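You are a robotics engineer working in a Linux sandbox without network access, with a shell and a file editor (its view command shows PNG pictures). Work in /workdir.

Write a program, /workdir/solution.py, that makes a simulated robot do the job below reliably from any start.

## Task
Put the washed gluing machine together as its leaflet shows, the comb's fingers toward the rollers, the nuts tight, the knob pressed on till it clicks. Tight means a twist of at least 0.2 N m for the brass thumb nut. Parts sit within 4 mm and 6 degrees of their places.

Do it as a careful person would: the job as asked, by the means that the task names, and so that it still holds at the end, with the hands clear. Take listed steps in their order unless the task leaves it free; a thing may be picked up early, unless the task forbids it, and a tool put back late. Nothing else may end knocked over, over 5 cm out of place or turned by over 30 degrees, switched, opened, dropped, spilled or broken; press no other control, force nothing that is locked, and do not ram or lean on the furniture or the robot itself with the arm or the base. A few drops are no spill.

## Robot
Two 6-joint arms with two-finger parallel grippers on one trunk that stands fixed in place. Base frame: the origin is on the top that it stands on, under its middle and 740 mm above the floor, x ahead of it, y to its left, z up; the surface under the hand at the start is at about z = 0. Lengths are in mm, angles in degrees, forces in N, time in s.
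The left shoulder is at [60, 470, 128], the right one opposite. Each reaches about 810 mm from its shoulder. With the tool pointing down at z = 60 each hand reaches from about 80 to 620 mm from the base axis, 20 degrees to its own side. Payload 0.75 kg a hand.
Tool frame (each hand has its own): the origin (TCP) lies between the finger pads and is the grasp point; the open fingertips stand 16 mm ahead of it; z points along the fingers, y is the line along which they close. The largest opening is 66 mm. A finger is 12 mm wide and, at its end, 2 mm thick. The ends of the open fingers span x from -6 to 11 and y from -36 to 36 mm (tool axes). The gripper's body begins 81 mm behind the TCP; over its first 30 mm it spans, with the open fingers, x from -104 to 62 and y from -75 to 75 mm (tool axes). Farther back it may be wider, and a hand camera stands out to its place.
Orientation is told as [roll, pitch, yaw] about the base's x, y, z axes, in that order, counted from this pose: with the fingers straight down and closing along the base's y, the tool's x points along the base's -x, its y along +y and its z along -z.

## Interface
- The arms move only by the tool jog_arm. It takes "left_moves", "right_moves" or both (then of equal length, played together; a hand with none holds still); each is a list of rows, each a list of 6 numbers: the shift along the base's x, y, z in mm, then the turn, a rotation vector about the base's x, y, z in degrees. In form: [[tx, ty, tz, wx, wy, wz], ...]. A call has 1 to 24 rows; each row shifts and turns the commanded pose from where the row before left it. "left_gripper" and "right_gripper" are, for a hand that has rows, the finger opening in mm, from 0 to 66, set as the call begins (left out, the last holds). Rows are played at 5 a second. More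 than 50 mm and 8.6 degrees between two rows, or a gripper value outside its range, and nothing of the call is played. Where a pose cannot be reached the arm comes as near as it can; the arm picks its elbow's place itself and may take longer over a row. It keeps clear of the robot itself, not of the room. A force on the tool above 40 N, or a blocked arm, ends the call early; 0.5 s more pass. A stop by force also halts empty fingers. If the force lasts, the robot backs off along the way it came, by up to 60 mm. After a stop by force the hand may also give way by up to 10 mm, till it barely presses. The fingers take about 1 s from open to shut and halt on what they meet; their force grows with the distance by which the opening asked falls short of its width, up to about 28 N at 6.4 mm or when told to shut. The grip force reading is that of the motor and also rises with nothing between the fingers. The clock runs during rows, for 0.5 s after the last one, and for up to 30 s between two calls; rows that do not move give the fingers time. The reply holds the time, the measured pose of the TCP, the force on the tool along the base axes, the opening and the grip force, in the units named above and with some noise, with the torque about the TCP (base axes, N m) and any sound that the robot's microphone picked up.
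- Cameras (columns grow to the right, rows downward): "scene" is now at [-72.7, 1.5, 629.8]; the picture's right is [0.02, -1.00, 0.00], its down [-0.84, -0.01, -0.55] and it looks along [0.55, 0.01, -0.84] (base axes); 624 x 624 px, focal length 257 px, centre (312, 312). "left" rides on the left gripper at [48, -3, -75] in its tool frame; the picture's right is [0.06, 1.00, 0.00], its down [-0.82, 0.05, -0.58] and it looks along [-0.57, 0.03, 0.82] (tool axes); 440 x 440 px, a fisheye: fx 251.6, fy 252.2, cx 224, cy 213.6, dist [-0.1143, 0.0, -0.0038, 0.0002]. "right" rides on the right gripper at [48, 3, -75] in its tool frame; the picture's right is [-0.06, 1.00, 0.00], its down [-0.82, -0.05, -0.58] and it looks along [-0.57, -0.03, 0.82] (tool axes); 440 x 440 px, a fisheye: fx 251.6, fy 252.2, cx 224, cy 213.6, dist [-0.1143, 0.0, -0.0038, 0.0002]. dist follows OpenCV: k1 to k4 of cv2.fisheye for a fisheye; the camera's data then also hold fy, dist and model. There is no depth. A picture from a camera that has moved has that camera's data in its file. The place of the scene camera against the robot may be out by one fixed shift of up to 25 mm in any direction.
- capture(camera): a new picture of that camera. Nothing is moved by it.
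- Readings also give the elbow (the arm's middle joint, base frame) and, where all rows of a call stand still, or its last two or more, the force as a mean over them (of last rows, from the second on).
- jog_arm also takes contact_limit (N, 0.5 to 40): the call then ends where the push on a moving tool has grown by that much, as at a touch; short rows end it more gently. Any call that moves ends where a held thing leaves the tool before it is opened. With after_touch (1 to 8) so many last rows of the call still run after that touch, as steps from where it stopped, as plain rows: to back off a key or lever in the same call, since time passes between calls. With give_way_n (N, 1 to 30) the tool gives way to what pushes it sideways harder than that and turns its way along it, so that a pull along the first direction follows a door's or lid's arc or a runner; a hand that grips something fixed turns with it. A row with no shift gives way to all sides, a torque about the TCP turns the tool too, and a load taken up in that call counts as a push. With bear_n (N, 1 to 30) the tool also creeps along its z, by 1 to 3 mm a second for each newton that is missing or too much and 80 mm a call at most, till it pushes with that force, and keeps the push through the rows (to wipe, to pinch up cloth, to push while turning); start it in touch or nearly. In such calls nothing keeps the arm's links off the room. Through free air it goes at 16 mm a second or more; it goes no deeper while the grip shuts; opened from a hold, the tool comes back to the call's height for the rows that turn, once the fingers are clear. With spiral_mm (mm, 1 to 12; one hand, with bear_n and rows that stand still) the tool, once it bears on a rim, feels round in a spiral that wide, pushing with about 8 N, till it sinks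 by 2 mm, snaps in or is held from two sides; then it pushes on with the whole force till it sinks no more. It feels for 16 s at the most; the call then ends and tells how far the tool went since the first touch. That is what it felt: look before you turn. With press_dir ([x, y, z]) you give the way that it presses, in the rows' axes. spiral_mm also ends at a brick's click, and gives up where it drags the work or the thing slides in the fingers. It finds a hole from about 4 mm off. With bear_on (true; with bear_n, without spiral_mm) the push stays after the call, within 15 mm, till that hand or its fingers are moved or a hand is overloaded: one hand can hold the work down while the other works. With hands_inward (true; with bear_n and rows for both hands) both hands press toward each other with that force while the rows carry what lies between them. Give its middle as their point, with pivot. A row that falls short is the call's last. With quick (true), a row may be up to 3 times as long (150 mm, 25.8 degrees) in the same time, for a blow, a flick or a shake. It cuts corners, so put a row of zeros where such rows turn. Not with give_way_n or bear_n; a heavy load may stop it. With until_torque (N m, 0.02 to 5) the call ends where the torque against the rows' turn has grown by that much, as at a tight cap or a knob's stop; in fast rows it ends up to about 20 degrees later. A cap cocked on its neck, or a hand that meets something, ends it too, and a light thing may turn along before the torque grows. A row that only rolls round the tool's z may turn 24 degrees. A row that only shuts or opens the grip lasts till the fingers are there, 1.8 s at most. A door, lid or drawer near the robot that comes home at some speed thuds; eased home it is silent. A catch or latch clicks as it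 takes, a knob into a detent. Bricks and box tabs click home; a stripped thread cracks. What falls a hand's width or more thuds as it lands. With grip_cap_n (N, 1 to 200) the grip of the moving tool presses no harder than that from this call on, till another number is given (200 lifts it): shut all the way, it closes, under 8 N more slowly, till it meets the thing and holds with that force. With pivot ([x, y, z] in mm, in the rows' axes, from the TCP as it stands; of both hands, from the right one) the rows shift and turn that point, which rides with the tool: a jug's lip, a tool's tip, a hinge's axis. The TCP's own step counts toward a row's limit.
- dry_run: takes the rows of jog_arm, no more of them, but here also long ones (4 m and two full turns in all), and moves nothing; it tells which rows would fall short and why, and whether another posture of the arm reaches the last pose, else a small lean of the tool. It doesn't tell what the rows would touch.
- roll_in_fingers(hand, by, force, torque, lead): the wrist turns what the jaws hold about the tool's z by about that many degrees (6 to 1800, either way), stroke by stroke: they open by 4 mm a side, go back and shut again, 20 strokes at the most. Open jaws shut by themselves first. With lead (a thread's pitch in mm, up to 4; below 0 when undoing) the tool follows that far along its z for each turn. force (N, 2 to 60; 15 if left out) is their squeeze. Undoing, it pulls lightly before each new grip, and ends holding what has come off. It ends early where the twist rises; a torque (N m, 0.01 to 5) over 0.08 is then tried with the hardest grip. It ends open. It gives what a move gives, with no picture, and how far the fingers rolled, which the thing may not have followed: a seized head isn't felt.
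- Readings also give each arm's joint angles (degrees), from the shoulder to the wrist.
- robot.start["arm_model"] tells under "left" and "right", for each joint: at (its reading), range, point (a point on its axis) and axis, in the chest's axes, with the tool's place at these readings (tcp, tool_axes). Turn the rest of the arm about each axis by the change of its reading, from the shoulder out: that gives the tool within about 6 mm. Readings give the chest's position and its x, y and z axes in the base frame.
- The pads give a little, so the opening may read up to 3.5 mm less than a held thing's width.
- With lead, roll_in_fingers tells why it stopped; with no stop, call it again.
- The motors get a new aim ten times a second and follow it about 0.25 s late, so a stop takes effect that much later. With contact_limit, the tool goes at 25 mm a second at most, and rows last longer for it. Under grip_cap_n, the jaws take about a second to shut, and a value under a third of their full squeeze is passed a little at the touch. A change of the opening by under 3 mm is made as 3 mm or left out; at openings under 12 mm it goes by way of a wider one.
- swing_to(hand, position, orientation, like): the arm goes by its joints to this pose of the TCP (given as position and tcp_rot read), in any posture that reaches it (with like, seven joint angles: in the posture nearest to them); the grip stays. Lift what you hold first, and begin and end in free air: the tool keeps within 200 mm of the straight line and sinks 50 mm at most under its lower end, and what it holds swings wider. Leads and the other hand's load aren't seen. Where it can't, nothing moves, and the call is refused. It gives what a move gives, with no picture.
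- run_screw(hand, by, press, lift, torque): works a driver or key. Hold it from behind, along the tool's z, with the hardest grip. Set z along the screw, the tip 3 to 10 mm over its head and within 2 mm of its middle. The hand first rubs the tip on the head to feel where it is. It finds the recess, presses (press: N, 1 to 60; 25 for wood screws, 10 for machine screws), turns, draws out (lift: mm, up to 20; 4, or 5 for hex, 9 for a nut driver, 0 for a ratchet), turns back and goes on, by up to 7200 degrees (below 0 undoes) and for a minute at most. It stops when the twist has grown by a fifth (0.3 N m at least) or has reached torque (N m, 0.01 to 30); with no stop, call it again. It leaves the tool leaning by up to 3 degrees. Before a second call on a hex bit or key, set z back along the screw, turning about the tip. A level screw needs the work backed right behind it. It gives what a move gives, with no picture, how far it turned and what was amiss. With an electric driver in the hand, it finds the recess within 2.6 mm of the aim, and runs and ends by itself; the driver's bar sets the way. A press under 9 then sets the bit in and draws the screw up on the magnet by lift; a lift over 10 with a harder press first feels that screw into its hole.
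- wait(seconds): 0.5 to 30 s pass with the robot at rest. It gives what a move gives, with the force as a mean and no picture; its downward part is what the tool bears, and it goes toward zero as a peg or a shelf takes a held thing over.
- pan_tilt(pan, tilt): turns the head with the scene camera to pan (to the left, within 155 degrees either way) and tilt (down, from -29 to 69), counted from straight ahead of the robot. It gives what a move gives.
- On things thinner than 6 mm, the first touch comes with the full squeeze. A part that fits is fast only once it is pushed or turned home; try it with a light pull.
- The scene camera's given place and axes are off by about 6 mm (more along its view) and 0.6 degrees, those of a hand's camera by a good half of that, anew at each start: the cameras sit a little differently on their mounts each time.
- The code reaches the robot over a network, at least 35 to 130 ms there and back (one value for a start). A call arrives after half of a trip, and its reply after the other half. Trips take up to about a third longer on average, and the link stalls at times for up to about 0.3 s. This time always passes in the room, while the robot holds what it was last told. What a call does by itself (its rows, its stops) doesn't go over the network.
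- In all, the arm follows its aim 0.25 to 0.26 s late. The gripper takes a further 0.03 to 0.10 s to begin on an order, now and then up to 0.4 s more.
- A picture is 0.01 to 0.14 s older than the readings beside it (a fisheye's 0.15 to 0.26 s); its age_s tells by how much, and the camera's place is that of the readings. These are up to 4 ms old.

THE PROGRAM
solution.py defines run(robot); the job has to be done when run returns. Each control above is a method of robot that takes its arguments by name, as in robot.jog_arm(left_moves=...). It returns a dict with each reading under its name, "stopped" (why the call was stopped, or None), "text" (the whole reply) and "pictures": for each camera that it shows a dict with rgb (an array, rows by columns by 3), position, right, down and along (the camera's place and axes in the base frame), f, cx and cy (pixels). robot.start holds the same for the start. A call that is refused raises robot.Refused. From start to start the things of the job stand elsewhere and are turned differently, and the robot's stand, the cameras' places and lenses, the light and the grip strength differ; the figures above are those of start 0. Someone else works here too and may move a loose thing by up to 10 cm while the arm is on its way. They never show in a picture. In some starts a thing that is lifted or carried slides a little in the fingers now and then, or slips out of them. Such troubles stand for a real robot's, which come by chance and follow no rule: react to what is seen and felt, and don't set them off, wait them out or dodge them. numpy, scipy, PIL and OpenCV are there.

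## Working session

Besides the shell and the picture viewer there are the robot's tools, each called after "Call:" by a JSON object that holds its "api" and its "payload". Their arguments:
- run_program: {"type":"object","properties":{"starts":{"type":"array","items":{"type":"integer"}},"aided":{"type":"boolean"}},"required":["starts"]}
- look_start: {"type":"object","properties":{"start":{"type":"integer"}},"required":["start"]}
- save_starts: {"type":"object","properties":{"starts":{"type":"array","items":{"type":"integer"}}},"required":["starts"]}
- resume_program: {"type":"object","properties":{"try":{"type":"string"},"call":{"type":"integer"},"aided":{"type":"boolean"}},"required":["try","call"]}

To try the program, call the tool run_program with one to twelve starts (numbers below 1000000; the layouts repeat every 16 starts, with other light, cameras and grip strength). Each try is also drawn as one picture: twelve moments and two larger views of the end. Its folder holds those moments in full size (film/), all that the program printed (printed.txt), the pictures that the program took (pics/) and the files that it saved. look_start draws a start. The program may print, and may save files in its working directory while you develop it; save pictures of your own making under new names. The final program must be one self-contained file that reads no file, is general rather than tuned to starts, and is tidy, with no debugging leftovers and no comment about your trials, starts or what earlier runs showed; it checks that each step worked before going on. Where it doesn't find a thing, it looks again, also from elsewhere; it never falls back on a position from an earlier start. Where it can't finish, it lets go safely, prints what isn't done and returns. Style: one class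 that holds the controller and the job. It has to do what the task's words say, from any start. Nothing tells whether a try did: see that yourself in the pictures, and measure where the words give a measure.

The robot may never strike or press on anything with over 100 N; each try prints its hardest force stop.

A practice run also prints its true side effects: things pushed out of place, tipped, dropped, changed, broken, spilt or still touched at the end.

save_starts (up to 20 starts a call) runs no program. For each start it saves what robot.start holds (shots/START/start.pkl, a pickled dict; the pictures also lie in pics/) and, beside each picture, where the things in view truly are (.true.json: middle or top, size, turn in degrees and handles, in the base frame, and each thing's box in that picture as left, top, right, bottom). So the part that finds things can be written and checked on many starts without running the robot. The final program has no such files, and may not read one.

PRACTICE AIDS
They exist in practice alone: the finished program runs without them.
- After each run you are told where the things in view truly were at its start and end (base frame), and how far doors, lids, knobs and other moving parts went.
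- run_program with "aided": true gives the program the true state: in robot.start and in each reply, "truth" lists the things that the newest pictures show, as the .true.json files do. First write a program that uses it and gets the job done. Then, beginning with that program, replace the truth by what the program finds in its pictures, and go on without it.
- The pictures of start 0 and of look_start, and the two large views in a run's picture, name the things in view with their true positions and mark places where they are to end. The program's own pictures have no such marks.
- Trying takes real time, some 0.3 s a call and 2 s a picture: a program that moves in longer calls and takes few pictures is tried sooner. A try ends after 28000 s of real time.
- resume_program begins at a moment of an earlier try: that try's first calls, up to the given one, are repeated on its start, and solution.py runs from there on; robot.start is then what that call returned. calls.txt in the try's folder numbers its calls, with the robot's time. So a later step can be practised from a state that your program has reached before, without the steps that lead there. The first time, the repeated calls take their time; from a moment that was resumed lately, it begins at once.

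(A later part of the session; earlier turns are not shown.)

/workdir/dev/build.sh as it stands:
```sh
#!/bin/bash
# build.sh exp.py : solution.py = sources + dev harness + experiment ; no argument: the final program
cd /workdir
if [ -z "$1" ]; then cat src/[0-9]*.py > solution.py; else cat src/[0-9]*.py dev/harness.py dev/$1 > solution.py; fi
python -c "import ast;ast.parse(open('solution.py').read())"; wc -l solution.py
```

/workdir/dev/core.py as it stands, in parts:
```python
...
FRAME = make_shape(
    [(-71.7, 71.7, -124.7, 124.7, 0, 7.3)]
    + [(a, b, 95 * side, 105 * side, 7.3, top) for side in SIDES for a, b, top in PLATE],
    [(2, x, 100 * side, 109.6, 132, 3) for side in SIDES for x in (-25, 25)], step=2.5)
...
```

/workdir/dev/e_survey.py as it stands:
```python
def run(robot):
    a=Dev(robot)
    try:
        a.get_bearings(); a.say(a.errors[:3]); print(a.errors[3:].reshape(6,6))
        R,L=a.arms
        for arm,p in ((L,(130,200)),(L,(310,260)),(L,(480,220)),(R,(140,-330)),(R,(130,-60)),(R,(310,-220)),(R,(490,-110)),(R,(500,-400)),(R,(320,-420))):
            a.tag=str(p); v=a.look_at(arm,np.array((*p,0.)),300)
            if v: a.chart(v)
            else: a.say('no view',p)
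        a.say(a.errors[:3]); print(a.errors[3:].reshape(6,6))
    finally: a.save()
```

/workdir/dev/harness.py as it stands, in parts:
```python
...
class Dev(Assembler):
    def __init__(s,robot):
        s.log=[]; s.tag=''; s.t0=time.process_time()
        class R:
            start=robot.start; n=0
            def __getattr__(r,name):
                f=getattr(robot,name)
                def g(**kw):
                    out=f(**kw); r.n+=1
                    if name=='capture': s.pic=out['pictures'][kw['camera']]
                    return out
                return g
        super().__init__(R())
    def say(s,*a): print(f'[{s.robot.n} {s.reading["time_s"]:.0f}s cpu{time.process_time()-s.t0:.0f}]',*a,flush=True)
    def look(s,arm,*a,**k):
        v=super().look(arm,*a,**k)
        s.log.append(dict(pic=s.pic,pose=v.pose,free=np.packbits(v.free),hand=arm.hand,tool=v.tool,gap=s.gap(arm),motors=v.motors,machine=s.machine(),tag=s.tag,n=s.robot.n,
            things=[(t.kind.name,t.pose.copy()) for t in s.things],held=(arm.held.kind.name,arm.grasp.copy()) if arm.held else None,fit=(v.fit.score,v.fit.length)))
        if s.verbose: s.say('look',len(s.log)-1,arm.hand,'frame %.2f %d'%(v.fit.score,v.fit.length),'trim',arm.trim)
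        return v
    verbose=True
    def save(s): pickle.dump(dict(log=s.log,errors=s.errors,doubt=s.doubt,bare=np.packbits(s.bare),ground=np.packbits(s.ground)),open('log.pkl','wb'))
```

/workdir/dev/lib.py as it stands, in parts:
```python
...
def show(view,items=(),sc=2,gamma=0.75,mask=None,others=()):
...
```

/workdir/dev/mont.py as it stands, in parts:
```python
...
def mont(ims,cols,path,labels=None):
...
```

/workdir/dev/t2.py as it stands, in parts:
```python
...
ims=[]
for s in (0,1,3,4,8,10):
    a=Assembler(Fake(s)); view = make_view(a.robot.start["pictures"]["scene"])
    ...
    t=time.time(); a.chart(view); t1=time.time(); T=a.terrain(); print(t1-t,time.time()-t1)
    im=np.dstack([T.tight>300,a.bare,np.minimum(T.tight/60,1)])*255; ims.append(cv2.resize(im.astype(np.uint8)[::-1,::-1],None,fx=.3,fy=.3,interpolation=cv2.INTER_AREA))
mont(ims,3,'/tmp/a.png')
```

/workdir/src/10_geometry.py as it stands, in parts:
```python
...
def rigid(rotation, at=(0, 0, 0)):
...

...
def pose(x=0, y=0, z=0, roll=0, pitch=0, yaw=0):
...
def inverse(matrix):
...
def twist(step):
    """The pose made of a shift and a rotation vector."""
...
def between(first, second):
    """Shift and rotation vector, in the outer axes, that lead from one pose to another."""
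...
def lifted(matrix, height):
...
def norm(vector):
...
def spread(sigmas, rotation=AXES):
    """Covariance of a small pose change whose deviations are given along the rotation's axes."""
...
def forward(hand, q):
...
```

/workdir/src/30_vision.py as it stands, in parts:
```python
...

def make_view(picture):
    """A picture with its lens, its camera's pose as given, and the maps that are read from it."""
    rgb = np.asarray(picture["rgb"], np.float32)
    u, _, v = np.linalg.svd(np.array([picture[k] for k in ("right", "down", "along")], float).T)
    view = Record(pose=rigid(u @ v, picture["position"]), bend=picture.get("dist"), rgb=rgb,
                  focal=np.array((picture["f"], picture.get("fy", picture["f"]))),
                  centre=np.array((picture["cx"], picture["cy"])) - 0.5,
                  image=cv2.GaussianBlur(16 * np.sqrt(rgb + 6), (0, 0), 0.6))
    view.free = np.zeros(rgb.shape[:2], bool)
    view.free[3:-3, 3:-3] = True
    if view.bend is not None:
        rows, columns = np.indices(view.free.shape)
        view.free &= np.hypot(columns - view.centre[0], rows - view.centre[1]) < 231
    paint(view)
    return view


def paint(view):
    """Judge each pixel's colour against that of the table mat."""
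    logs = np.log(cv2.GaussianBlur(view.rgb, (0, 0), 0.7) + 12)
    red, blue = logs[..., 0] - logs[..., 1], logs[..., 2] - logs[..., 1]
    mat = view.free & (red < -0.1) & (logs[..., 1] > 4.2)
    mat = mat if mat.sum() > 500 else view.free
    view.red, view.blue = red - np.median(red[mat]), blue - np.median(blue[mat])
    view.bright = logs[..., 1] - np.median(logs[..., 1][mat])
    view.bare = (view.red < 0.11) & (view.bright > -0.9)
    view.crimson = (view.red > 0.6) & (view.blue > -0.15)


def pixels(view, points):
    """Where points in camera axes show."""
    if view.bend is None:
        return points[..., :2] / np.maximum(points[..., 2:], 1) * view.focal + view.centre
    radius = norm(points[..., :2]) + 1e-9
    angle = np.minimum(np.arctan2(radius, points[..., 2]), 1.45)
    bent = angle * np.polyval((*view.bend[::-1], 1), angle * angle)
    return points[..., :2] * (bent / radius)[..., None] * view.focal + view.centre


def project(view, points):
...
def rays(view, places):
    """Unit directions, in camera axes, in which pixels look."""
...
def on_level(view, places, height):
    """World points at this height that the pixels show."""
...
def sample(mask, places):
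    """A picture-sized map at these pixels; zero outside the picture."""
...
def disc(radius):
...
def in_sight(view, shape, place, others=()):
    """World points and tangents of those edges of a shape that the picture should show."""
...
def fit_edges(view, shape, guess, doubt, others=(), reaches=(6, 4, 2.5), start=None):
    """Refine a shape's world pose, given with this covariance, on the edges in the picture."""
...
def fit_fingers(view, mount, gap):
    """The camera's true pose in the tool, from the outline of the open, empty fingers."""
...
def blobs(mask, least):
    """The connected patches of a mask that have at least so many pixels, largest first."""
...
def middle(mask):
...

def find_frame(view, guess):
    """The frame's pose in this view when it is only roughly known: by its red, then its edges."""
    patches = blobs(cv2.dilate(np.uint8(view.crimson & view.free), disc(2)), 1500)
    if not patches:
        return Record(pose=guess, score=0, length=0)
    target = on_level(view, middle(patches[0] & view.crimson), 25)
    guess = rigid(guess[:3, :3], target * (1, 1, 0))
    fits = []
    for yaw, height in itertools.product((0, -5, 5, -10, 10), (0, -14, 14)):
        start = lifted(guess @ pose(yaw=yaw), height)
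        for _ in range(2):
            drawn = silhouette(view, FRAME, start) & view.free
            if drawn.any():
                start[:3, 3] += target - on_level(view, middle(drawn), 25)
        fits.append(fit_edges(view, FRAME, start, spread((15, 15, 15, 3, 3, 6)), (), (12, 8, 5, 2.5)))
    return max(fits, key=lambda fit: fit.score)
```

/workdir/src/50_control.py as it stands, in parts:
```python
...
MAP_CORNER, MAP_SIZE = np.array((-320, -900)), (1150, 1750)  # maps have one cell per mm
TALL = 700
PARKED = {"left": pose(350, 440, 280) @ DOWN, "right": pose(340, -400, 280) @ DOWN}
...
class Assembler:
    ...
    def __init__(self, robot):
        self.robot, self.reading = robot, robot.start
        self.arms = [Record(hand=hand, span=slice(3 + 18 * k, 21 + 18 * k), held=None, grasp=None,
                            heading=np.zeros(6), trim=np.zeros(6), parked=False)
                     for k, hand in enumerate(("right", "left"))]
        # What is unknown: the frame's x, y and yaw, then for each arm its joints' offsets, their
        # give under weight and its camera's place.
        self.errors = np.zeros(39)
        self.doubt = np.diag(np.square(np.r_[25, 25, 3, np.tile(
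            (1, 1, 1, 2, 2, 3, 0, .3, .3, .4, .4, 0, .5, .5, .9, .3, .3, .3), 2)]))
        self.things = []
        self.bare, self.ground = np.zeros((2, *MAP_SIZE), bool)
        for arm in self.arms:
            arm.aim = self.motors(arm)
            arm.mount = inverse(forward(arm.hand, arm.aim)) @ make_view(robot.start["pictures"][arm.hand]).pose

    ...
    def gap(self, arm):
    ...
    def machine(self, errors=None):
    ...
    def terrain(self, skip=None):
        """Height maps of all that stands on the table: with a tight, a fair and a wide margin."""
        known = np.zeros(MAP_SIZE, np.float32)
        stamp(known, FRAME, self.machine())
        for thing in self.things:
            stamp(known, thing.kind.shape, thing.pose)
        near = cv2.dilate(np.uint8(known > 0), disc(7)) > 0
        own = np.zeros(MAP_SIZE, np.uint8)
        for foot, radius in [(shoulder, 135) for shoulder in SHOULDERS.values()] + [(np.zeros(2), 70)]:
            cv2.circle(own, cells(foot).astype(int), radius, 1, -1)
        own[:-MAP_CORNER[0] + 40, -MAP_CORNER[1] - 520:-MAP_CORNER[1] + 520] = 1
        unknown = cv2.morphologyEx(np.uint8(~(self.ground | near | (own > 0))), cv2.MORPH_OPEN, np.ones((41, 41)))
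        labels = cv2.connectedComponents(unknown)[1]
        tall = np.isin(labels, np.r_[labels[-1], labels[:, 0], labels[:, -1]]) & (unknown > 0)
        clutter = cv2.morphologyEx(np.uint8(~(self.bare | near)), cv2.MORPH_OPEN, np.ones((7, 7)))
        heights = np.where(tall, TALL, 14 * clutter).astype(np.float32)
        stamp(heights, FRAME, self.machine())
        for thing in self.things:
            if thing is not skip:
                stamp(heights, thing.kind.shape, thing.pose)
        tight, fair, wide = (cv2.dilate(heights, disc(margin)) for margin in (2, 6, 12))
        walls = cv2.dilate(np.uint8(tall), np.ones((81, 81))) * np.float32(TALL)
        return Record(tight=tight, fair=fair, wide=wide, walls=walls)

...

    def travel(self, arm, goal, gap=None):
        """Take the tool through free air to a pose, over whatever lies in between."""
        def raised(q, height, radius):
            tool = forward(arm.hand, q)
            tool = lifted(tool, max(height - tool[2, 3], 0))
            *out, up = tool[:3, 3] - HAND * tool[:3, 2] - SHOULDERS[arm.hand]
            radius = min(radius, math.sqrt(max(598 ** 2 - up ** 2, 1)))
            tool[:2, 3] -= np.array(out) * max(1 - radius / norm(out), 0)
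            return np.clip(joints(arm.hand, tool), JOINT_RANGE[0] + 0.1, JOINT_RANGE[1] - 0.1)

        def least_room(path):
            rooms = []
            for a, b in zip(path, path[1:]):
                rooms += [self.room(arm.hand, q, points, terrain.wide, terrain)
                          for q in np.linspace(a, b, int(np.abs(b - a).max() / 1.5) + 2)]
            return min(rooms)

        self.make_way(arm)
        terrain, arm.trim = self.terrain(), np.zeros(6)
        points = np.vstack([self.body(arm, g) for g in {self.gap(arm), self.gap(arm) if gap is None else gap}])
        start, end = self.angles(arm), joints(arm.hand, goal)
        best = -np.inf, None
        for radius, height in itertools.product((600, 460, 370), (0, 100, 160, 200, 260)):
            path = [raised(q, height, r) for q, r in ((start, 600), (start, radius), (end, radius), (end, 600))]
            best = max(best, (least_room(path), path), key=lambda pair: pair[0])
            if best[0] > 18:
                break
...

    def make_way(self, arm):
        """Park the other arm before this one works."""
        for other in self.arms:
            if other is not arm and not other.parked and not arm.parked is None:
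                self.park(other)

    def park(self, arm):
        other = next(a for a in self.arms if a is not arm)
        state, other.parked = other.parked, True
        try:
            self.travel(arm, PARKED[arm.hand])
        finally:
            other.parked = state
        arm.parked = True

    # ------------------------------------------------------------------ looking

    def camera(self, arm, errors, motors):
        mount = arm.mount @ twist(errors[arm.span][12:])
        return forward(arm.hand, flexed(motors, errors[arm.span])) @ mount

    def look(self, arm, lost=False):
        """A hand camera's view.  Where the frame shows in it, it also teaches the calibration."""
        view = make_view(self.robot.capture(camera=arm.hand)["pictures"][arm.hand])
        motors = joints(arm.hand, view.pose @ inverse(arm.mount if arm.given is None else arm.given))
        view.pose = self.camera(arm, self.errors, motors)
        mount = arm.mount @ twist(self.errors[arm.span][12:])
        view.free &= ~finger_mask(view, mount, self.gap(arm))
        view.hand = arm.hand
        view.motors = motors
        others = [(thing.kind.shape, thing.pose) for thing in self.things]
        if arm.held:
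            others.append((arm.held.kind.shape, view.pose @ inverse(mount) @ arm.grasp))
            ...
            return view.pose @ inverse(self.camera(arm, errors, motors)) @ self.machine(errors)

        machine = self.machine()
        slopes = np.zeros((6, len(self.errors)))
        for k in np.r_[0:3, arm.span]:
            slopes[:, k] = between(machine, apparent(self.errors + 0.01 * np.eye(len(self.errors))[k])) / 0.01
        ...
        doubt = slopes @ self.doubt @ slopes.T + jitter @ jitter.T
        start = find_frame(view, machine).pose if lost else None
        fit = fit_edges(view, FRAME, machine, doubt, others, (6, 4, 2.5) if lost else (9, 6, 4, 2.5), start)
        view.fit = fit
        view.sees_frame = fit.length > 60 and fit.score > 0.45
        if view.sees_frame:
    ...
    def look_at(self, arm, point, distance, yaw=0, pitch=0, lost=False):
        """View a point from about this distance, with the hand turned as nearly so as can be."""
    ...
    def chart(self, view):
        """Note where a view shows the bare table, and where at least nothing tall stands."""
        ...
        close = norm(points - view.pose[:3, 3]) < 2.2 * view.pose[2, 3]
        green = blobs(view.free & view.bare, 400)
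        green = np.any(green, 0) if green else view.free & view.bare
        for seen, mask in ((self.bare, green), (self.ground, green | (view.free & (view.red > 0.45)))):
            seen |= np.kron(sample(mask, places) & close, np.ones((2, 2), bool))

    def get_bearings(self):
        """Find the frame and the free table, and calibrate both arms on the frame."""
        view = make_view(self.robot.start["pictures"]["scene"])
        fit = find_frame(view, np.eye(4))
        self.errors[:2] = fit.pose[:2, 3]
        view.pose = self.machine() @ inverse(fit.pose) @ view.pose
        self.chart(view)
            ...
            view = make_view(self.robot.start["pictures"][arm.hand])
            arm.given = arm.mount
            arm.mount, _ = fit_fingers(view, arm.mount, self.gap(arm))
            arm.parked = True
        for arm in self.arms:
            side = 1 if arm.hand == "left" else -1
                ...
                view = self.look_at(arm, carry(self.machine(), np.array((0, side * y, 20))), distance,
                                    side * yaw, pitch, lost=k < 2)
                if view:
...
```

View /tmp/a.png

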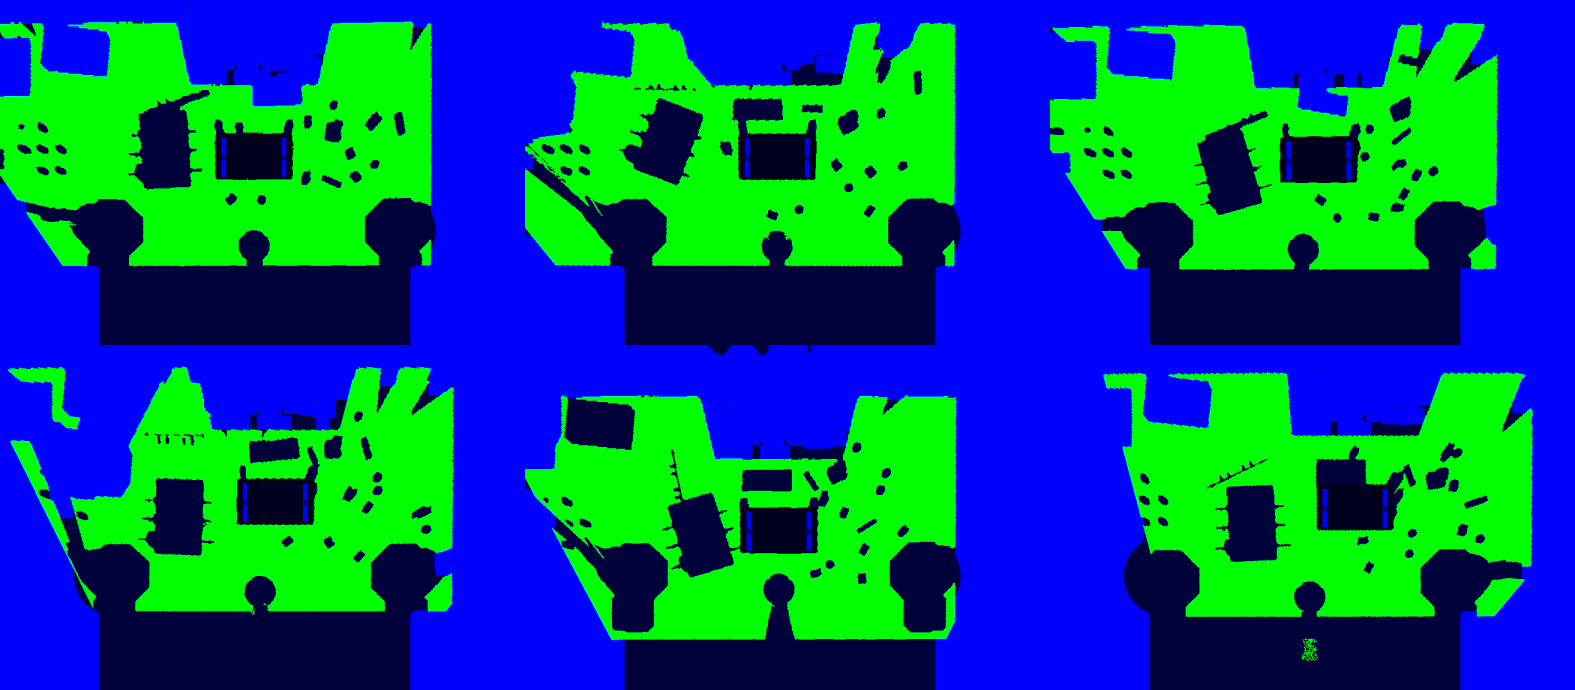

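```bash
cd /workdir/src; python - <<'E'
p='50_control.py'; s=open(p).read()
s=s.replace("self.bare, self.ground = np.zeros((2, *MAP_SIZE), bool)","self.seen, self.bare, self.pale = np.zeros((3, *MAP_SIZE), bool)")
s=s.replace("""        unknown = cv2.morphologyEx(np.uint8(~(self.ground | near | (own > 0))), cv2.MORPH_OPEN, np.ones((41, 41)))
""","""        unknown = cv2.morphologyEx(np.uint8(self.pale & ~self.bare | ~self.seen), cv2.MORPH_CLOSE, np.ones((61, 61)))
        unknown[self.bare | near | (own > 0)] = 0
        unknown = cv2.morphologyEx(unknown, cv2.MORPH_OPEN, np.ones((41, 41)))
""")
s=s.replace("np.where(tall, TALL, 14 * clutter).astype(np.float32)","np.float32(np.where(tall, TALL, 14.0 * clutter))")
s=s.replace("""        for seen, mask in ((self.bare, green), (self.ground, green | (view.free & (view.red > 0.45)))):
            seen |= np.kron(sample(mask, places) & close, np.ones((2, 2), bool))
""","""        pale = view.free & ~view.bare & (view.red < 0.45) & (view.bright > -0.6)
        for known, mask in ((self.seen, view.free), (self.bare, green), (self.pale, pale)):
            known |= np.kron(sample(mask, places) & close, np.ones((2, 2), bool))
""")
a=s.index("    def make_way(self"); b=s.index("    # ------------------------------------------------------------------ looking")
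s=s[:a]+'''    def park(self, arm):
        if not arm.parked:
            self.travel(arm, PARKED[arm.hand], alone=False)
            arm.parked = True

'''+s[b:]
s=s.replace("def travel(self, arm, goal, gap=None):","def travel(self, arm, goal, gap=None, alone=True):")
s=s.replace("        self.make_way(arm)\n","        for other in self.arms:\n            if alone and other is not arm:\n                self.park(other)\n")
s=s.replace("""            arm.given = arm.mount
            arm.mount, _ = fit_fingers(view, arm.mount, self.gap(arm))
            arm.parked = True
""","""            arm.mount, _ = fit_fingers(view, arm.given, self.gap(arm))
""")
s=s.replace("arm.mount = inverse(forward(arm.hand, arm.aim))","arm.given = inverse(forward(arm.hand, arm.aim))").replace("inverse(arm.mount if arm.given is None else arm.given)","inverse(arm.given)")
open(p,'w').write(s)
p='../dev/harness.py'; s=open(p).read()
s=s.replace("ground=np.packbits(s.ground)","pale=np.packbits(s.pale),seen=np.packbits(s.seen)")
open(p,'w').write(s)
E
cd ../dev; ./build.sh e_survey.py; sed -i 's/for s in (0,1,3,4,8,10)/for s in (0,1,3,4,5,10)/; s/fx=.3,fy=.3/fx=.22,fy=.22/' t2.py; python t2.py >/dev/null
```

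```text
821 solution.py
```

View /tmp/a.png

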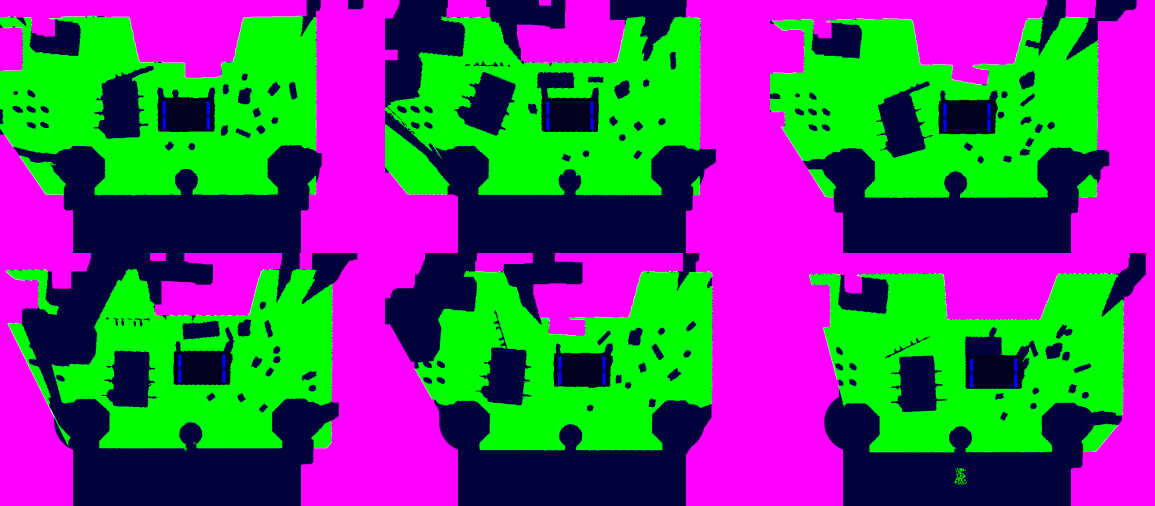

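Call:
{"api": "run_program", "payload": {"starts": [3,10]}}

```text
start 3: the program ran to its end; ended at 79 s after 37 calls; force stops 0; side effects: none; picture: runs/009_start3/film.png
truly, at the start (base frame, mm): 
truly, at the end (base frame, mm): 
[3 6s cpu2] look 0 right frame 0.36 631 trim [ 0.00 -0.00  0.00  0.00 -0.00  0.00]
[5 10s cpu3] look 1 right frame 0.32 879 trim [ 0.00 -0.00  0.00  0.00 -0.00 -0.00]
[7 16s cpu4] look 2 right frame 0.29 674 trim [ 0.00  0.00  0.00 -0.00 -0.00  0.00]
[9 21s cpu4] look 3 right frame 0.32 887 trim [ 0.00  0.00  0.00  0.00  0.00 -0.00]
[12 30s cpu5] look 4 left frame 0.80 675 trim [ 0.01 -0.03 -0.07 -0.02  0.10 -0.01]
[14 35s cpu6] look 5 left frame 0.72 800 trim [ 0.00 -0.00 -0.03 -0.00  0.04 -0.04]
[16 41s cpu7] look 6 left frame 0.78 649 trim [-0.00 -0.04  0.03  0.03  0.02 -0.01]
[18 46s cpu7] look 7 left frame 0.73 898 trim [-0.02  0.01 -0.01  0.03 -0.00 -0.12]
[18 46s cpu7] [288.57 -53.45  -0.25]
[[ 0.00  0.00  0.00  0.00  0.00  0.00]
 [ 0.00  0.00  0.00  0.00  0.00  0.00]
 [ 0.00  0.00  0.00  0.00  0.00  0.00]
 [ 0.15  0.19  0.06 -1.57  2.48  1.17]
 [ 0.00 -0.14  0.01  0.06 -0.01  0.00]
 [ 0.11  0.00  0.23 -0.03 -0.07 -0.07]]
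[20 50s cpu8] look 8 left frame 0.74 109 trim [-0.01 -0.00  0.00 -0.01  0.01  0.00]
[22 53s cpu8] look 9 left frame 0.79 427 trim [ 0.03 -0.03 -0.01 -0.04  0.01  0.00]
[24 56s cpu8] look 10 left frame 0.81 112 trim [-0.01 -0.00 -0.00 -0.08  0.04  0.03]
[27 62s cpu9] look 11 right frame 0.00 0 trim [ 0.00 -0.00  0.00 -0.00  0.00  0.00]
[29 66s cpu9] look 12 right frame 0.20 578 trim [ 0.00 -0.00  0.00 -0.00  0.00  0.00]
[31 70s cpu10] look 13 right frame 0.24 623 trim [ 0.00 -0.00  0.00 -0.00 -0.00  0.00]
[33 72s cpu10] look 14 right frame 0.30 217 trim [ 0.00  0.00 -0.00 -0.00 -0.00  0.00]
[35 76s cpu10] look 15 right frame 0.62 23 trim [ 0.00 -0.00  0.00 -0.00 -0.00 -0.00]
[37 79s cpu11] look 16 right frame 0.28 246 trim [ 0.00  0.00  0.00 -0.00 -0.00 -0.00]
[37 79s cpu11] [287.73 -52.93  -0.47]
[[ 0.00  0.00  0.00  0.00  0.00  0.00]
 [ 0.00  0.00  0.00  0.00  0.00  0.00]
 [ 0.00  0.00  0.00  0.00  0.00  0.00]
 [ 0.17 -0.04  0.14 -1.64  2.59  1.44]
 [ 0.00 -0.04  0.01  0.08 -0.08  0.00]
 [ 0.25 -0.04  0.13 -0.04 -0.13 -0.16]]

start 10: the program ran to its end; ended at 77 s after 37 calls; force stops 0; side effects: none; picture: runs/009_start10/film.png
truly, at the start (base frame, mm): 
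truly, at the end (base frame, mm): 
[3 6s cpu2] look 0 right frame 0.64 659 trim [-0.14 -0.06  0.07  0.00 -0.01 -0.15]
[5 10s cpu3] look 1 right frame 0.38 800 trim [ 0.00 -0.00  0.00  0.00 -0.00 -0.00]
[7 16s cpu4] look 2 right frame 0.70 662 trim [-0.01  0.07 -0.08  0.00  0.13 -0.03]
[9 20s cpu4] look 3 right frame 0.74 809 trim [ 0.04  0.03  0.01 -0.09  0.03  0.15]
[12 28s cpu5] look 4 left frame 0.67 869 trim [ 0.01  0.03 -0.12  0.00  0.09  0.04]
[14 33s cpu6] look 5 left frame 0.65 781 trim [-0.01 -0.01 -0.00 -0.03 -0.02 -0.03]
[16 39s cpu6] look 6 left frame 0.71 747 trim [ 0.00  0.02 -0.07  0.03  0.07  0.11]
[18 43s cpu7] look 7 left frame 0.66 897 trim [ 0.00 -0.00  0.03  0.04 -0.03 -0.09]
[18 43s cpu7] [ 298.10 -148.42   -0.02]
[[-0.41  0.11 -0.02  1.51  0.80 -3.40]
 [ 0.00 -0.12 -0.00 -0.09  0.15  0.00]
 [ 0.14 -0.34  0.62 -0.21  0.06 -0.06]
 [-0.79  0.19  0.22  3.06  0.65  0.22]
 [ 0.00 -0.12  0.01 -0.01  0.03  0.00]
 [-0.18  0.04  0.21 -0.33 -0.00  0.08]]
[20 48s cpu7] look 8 left frame 0.66 295 trim [ 0.00 -0.02  0.02 -0.01  0.02 -0.02]
[22 52s cpu8] look 9 left frame 0.74 206 trim [ 0.00 -0.00 -0.01 -0.03  0.01  0.02]
[24 54s cpu8] look 10 left frame 0.74 20 trim [ 0.00  0.00 -0.00 -0.00  0.00  0.00]
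[27 61s cpu8] look 11 right frame 0.70 398 trim [ 0.00 -0.04  0.01  0.00  0.03  0.01]
[29 64s cpu9] look 12 right frame 0.72 422 trim [ 0.02  0.01 -0.07 -0.12  0.11  0.03]
[31 68s cpu9] look 13 right frame 0.75 732 trim [-0.02  0.07 -0.02 -0.07 -0.02 -0.05]
[33 70s cpu10] look 14 right frame 0.83 321 trim [-0.01 -0.01  0.03 -0.01  0.03  0.01]
[35 74s cpu10] look 15 right frame 0.72 107 trim [-0.01  0.01  0.01 -0.06 -0.01  0.02]
[37 77s cpu10] look 16 right frame 0.77 464 trim [-0.01 -0.00  0.03 -0.02 -0.01  0.01]
[37 77s cpu10] [ 298.21 -148.25    0.01]
[[-0.39  0.12 -0.06  1.37  0.78 -3.41]
 [ 0.00 -0.08  0.00  0.02  0.18  0.00]
 [ 0.08 -0.46  0.49 -0.16  0.02 -0.07]
 [-0.77  0.09  0.26  3.04  0.69  0.20]
 [ 0.00 -0.09  0.02 -0.03 -0.06  0.00]
 [-0.19  0.05  0.31 -0.33 -0.01  0.08]]
```

```bash
cd /workdir/dev; cat >> lib.py <<'E'
def load(run):
    D=pickle.load(open(f'/workdir/runs/{run}/log.pkl','rb')); return D
def view_of(l):
    v=make_view(l['pic']); v.pose=l['pose']; v.free=np.unpackbits(l['free'])[:v.free.size].reshape(v.free.shape)>0; v.tool=l['tool']; return v
E
cat > t3.py <<'E'
from lib import *
ims=[]
for run,i in (('009_start3',0),('009_start3',1),('009_start3',2),('009_start10',1)):
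    l=load(run)['log'][i]; v=view_of(l); f=find_frame(v,l['machine']); print(between(l['machine'],f.pose),f.score)
    ims+=[show(v,[(FRAME,f.pose),],sc=1),np.dstack([v.crimson,v.bare,v.free]).astype(np.uint8)*255]
mont(ims,4,'/tmp/a.png')
E
python t3.py
```

```text
[ 31.57 -22.11   0.54   3.85   3.47   7.10] 0.3486318293112502
[21.63  0.12  2.92  1.49  4.76  5.37] 0.3267448415268036
[18.01 -9.16 14.87 -0.28  6.80  3.75] 0.27469677609783916
[ 0.81 11.38 -1.78 -4.87  4.22  1.21] 0.3273917178866147
```

View /tmp/a.png

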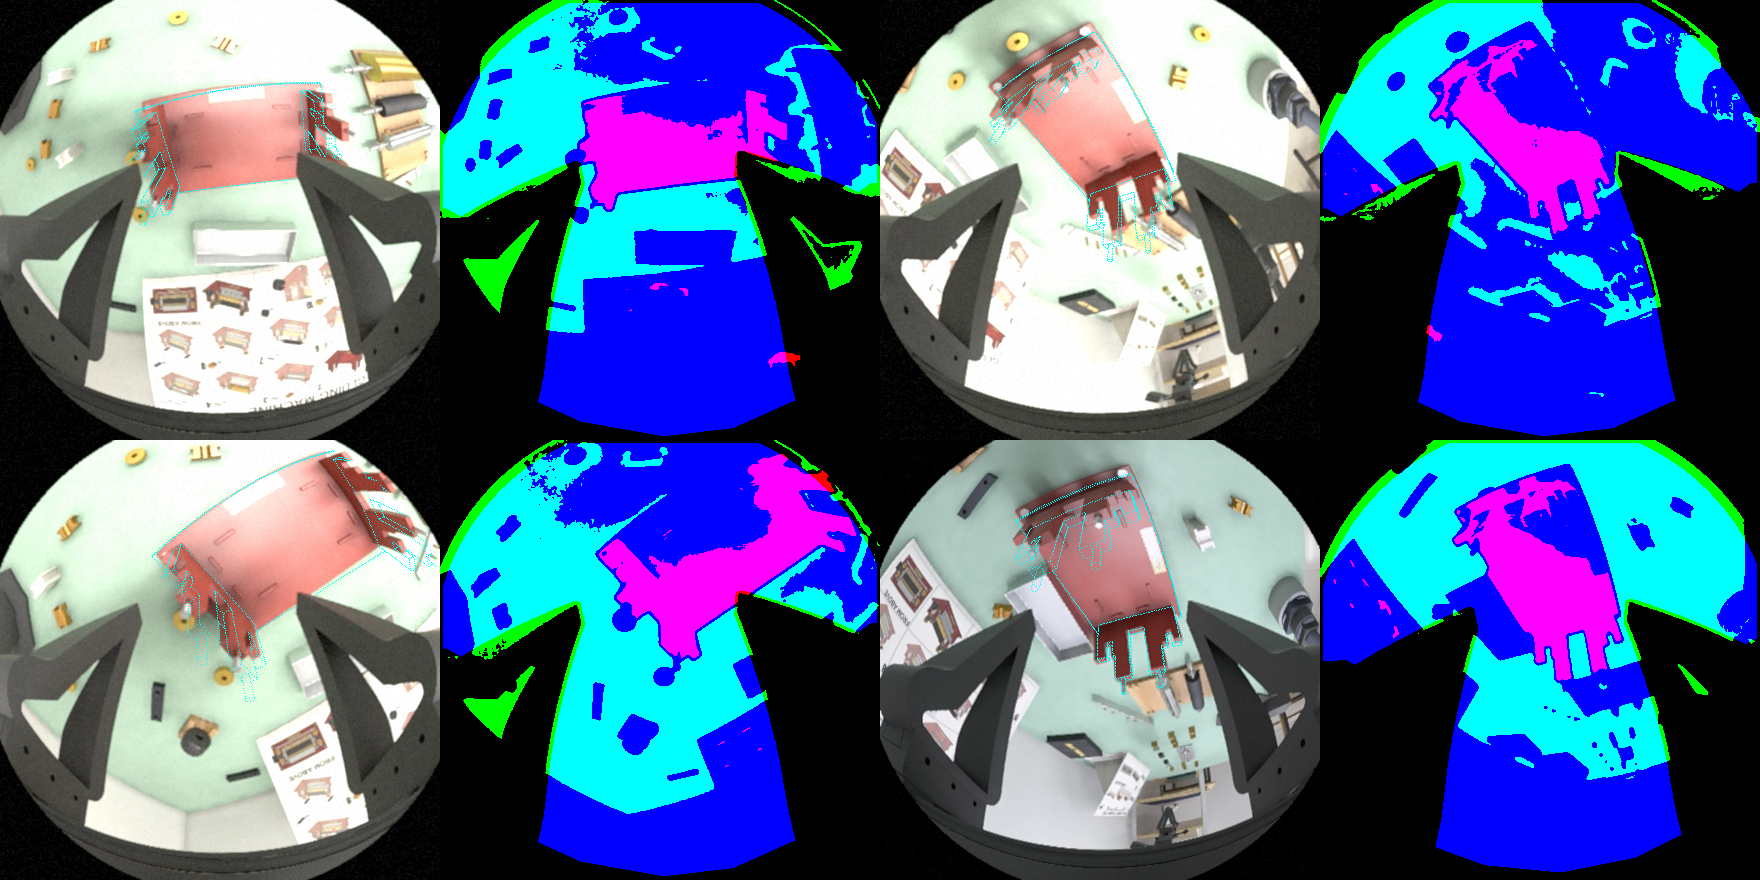

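```bash
cd /workdir/src; python - <<'E'
p='30_vision.py'; s=open(p).read()
a=s.index("def paint(view):"); b=s.index("def pixels(view")
s=s[:a]+'''def paint(view):
    """Judge each pixel's colour against that of the green mat, and map the edges by direction."""
    rgb = cv2.GaussianBlur(view.rgb, (0, 0), 0.7) + 12
    red, green, blue = rgb.transpose(2, 0, 1)
    mat = view.free & (red < 0.92 * green) & (blue < 1.03 * green) & (green > 60) & (green < 255)
    colour = np.median(rgb[mat], 0) if mat.sum() > 500 else np.array((130, 160, 135))
    logs = np.log(np.minimum(rgb * colour[1] / colour, 267))
    view.red, view.blue = logs[..., 0] - logs[..., 1], logs[..., 2] - logs[..., 1]
    view.bright = logs[..., 1] - math.log(colour[1])
    view.grey = math.log(colour[1] / colour[0])  # how red a grey thing is beside the mat
    view.burnt = rgb.min(2) > 250
    view.bare = (red < green - 10) & (view.red < 0.5 * view.grey) & (view.blue > -0.15) & (view.bright > -0.9)
    view.crimson = (red > green + 22) & (np.abs(blue - green) < 0.12 * green + 0.1 * (red - green))
    soft = cv2.GaussianBlur(view.image, (0, 0), 0.8)
    right, down = (cv2.Sobel(soft, cv2.CV_32F, *order, scale=1 / 8) for order in ((1, 0), (0, 1)))
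    steps = np.array([norm(right * math.cos(t) + down * math.sin(t)) for t in np.arange(8) * np.pi / 8])
    steps = np.maximum(steps - np.roll(steps, 4, 0), 0)
    view.edges = steps / (steps + 6)


'''+s[b:]
a=s.index("def find_frame(")
s=s[:a]+'''def edge_match(view, shape, place, radius, others=()):
    """How well a shape's edges lie on the picture's, for each shift of up to so many pixels."""
    points, tangents = in_sight(view, shape, place, others)
    places = project(view, points)
    along = project(view, points + 0.1 * tangents) - places
    direction = np.rint(np.arctan2(along[:, 0], -along[:, 1]) * 8 / np.pi).astype(int) % 8
    if getattr(view, "padded", None) is None:
        view.padded = np.pad((view.edges - 0.25) * view.free, ((0, 0), (MARGIN, MARGIN), (MARGIN, MARGIN)))
    windows = np.lib.stride_tricks.sliding_window_view(view.padded, (2 * radius + 1,) * 2, (1, 2))
    columns, rows = np.rint(places).astype(int).T + MARGIN - radius
    weight = np.float32(np.minimum(norm(along) * 10 * shape.step, 2.5))
    return np.tensordot(weight, windows[direction, rows, columns], 1)


def best_shift(scores):
    row, column = np.unravel_index(scores.argmax(), scores.shape)
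    return np.array((column, row)) - len(scores) // 2, scores[row, column]


def shifted(view, place, shift, level=False):
    """A pose moved so that it shows these pixels further on: round the camera, or on its level."""
    spot = project(view, place[:3, 3])
    if level:
        return rigid(place[:3, :3], on_level(view, spot + shift, place[2, 3]))
    turn = np.degrees(np.cross(rays(view, spot), rays(view, spot + shift)))
    return view.pose @ twist(np.r_[0, 0, 0, turn]) @ inverse(view.pose) @ place


def find_frame(view, guess, doubt):
    """The frame's pose in this view when it is only roughly known."""
    starts = []
    for yaw, height in itertools.product(range(-9, 10, 3), (0, -12, 12)):
        start = lifted(guess @ pose(yaw=yaw), height)
        shift, score = best_shift(edge_match(view, FRAME, start, 45))
        starts.append((score, shifted(view, start, shift)))
    starts.sort(key=lambda pair: -pair[0])
    return max((fit_edges(view, FRAME, guess, doubt, (), (9, 6, 4, 2.5), start) for _, start in starts[:6]),
               key=lambda fit: fit.score)
'''
s=s.replace("def make_view(picture):","MARGIN = 48  # the widest search in a picture, in pixels\n\n\ndef make_view(picture):")
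open(p,'w').write(s)
p='50_control.py'; s=open(p).read()
s=s.replace("""        start = find_frame(view, machine).pose if lost else None
        fit = fit_edges(view, FRAME, machine, doubt, others, (6, 4, 2.5) if lost else (9, 6, 4, 2.5), start)
""","""        fit = fit_edges(view, FRAME, machine, doubt, others, (9, 6, 4, 2.5))
        if lost and fit.score < 0.6:
            fit = find_frame(view, machine, doubt)
""")
s=s.replace("""        fit = find_frame(view, np.eye(4))
""","""        red = blobs(cv2.dilate(np.uint8(view.crimson), disc(2)), 500)[0]
        fit = find_frame(view, pose(*on_level(view, middle(red), 25)[:2]), spread((20, 20, 20, 1.5, 1.5, 6)))
""")
s=s.replace("self.seen, self.bare, self.pale = np.zeros((3,","self.seen, self.bare, self.pale, self.wood = np.zeros((4,")
s=s.replace("np.uint8(~(self.bare | near))","np.uint8(self.wood & ~self.bare & ~near)")
s=s.replace("""        green = blobs(view.free & view.bare, 400)
        green = np.any(green, 0) if green else view.free & view.bare
        pale = view.free & ~view.bare & (view.red < 0.45) & (view.bright > -0.6)
        for known, mask in ((self.seen, view.free), (self.bare, green), (self.pale, pale)):
            known |= np.kron(sample(mask, places) & close, np.ones((2, 2), bool))
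""","""        green = np.any([view.free & False] + blobs(view.free & view.bare, 400), 0)
        pale = ~view.bare & (view.red < 0.45) & (view.bright > -0.6)
        for known, mask in ((self.seen, view.free), (self.bare, green), (self.pale, pale & view.free),
                            (self.wood, ~view.bare & ~pale & view.free)):
            known |= np.kron(sample(mask, places) & close, np.ones((2, 2), bool))
""")
s=s.replace("lost=k < 2","lost=True")
open(p,'w').write(s)
E
cd ../dev; cat > t3.py <<'E'
from lib import *
import time
ims=[]
for run,i in (('009_start3',0),('009_start3',1),('009_start3',2),('009_start10',1)):
    l=load(run)['log'][i]; v=view_of(l); t=time.time(); f=find_frame(v,l['machine'],spread((25,25,10,3,3,4))); print(between(l['machine'],f.pose),f.score,time.time()-t)
for s in range(16):
    st=pickle.load(open(f'../shots/{s}/start.pkl','rb')); view=make_view(st['pictures']['scene'])
    red = blobs(cv2.dilate(np.uint8(view.crimson), disc(2)), 500)[0]; g=on_level(view, middle(red), 25)
    f = find_frame(view, pose(*g[:2]), spread((20, 20, 20, 1.5, 1.5, 6))); print(s,g,between(np.eye(4),f.pose),round(f.score,2),round(view.grey,2))
E
python t3.py; ./build.sh e_survey.py; sed -i 's/    verbose=True/    verbose=False/' harness.py; cat > e_survey.py <<'E'
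def run(robot):
    a=Dev(robot)
    try:
        a.get_bearings()
        R,L=a.arms
        for arm,p in ((L,(130,200)),(L,(310,260)),(L,(480,220)),(R,(140,-330)),(R,(130,-60)),(R,(310,-220)),(R,(490,-110)),(R,(500,-400)),(R,(320,-420))):
            a.tag=str(p); v=a.look_at(arm,np.array((*p,0.)),300)
            if v: a.chart(v)
            else: a.say('no view',p)
            if p==(480,220):
                f=a.machine()[:2,3]
                for q,y in (((f[0]+160,f[1]+280),0),((f[0]+160,f[1]+280),-90)):
                    a.tag='comb'; a.look_at(arm,np.array((*q,10.)),220,y)
        a.say(a.errors[:3],' '.join('%.2f'%l['fit'][0] for l in a.log))
    finally: a.save()
E
./build.sh e_survey.py
```

```text
[ 27.22 -13.65   0.46  -3.02  -4.06   3.42] 0.7059960268027403 0.4491133689880371
[ 23.26 -16.25  -5.43  -3.85  -4.65   4.40] 0.6892852738250633 0.44097137451171875
[ 18.16 -12.74  -3.36  -3.42  -3.86   4.82] 0.6911327958776317 0.4135708808898926
[ 0.05 -0.39  0.77  0.55  0.08  0.02] 0.7492657119860631 0.473905086517334
0 [299.25   2.84  25.00] [304.41   2.86   8.00   0.11   0.42   0.04] 0.76 0.14
1 [296.53   6.53  25.00] [302.89   8.69   7.85   0.01  -0.16  -0.00] 0.74 0.17
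2 [288.50 -52.19  25.00] [291.94 -47.06  11.16   0.58   0.74   0.02] 0.7 0.13
3 [288.70 -45.97  25.00] [293.61 -45.93   7.55   0.23   0.32  -0.04] 0.78 0.12
4 [299.37 -71.30  25.00] [303.41 -67.92  12.59  -0.72  -0.03   0.29] 0.8 0.18
5 [291.21 -47.21  25.00] [294.50 -45.75  12.85   0.28   0.36   0.46] 0.82 0.16
6 [300.74  10.19  25.00] [302.95   9.29  12.78   0.01  -0.54  -0.16] 0.65 0.11
7 [300.08 -38.87  25.00] [309.88 -39.47   2.32   0.54   0.36   0.45] 0.8 0.19
8 [203.92   2.56  25.00] [207.75   3.07   5.73   0.04   0.54   0.02] 0.69 0.17
9 [308.66 -49.84  25.00] [306.88 -46.57  22.55  -0.35  -0.21   0.46] 0.78 0.13
10 [ 273.50 -162.68   25.00] [ 284.77 -166.76  -10.55    0.12    1.06   -0.51] 0.76 0.19
11 [296.21 -63.68  25.00] [300.48 -61.79  11.22   0.38   0.12  -0.25] 0.81 0.15
12 [200.48 -47.36  25.00] [202.96 -46.32  10.88   0.02   0.39  -0.51] 0.78 0.16
13 [290.17   4.03  25.00] [291.36   3.00  11.80   0.67   0.08   0.15] 0.73 0.16
14 [204.82 -32.66  25.00] [203.82 -33.82  16.74   0.01  -0.36  -0.08] 0.77 0.22
15 [306.90 -44.64  25.00] [309.07 -45.36  12.37  -0.19  -0.14   0.03] 0.75 0.15
855 solution.py
859 solution.py
```

```bash
cd /workdir/src; sed -i 's/(1, 1, 1, 2, 2, 3, 0, .3/(1, 1, 1, 3, 3, 3.5, 0, .3/' 50_control.py; ../dev/build.sh e_survey.py
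```

```text
859 solution.py
```

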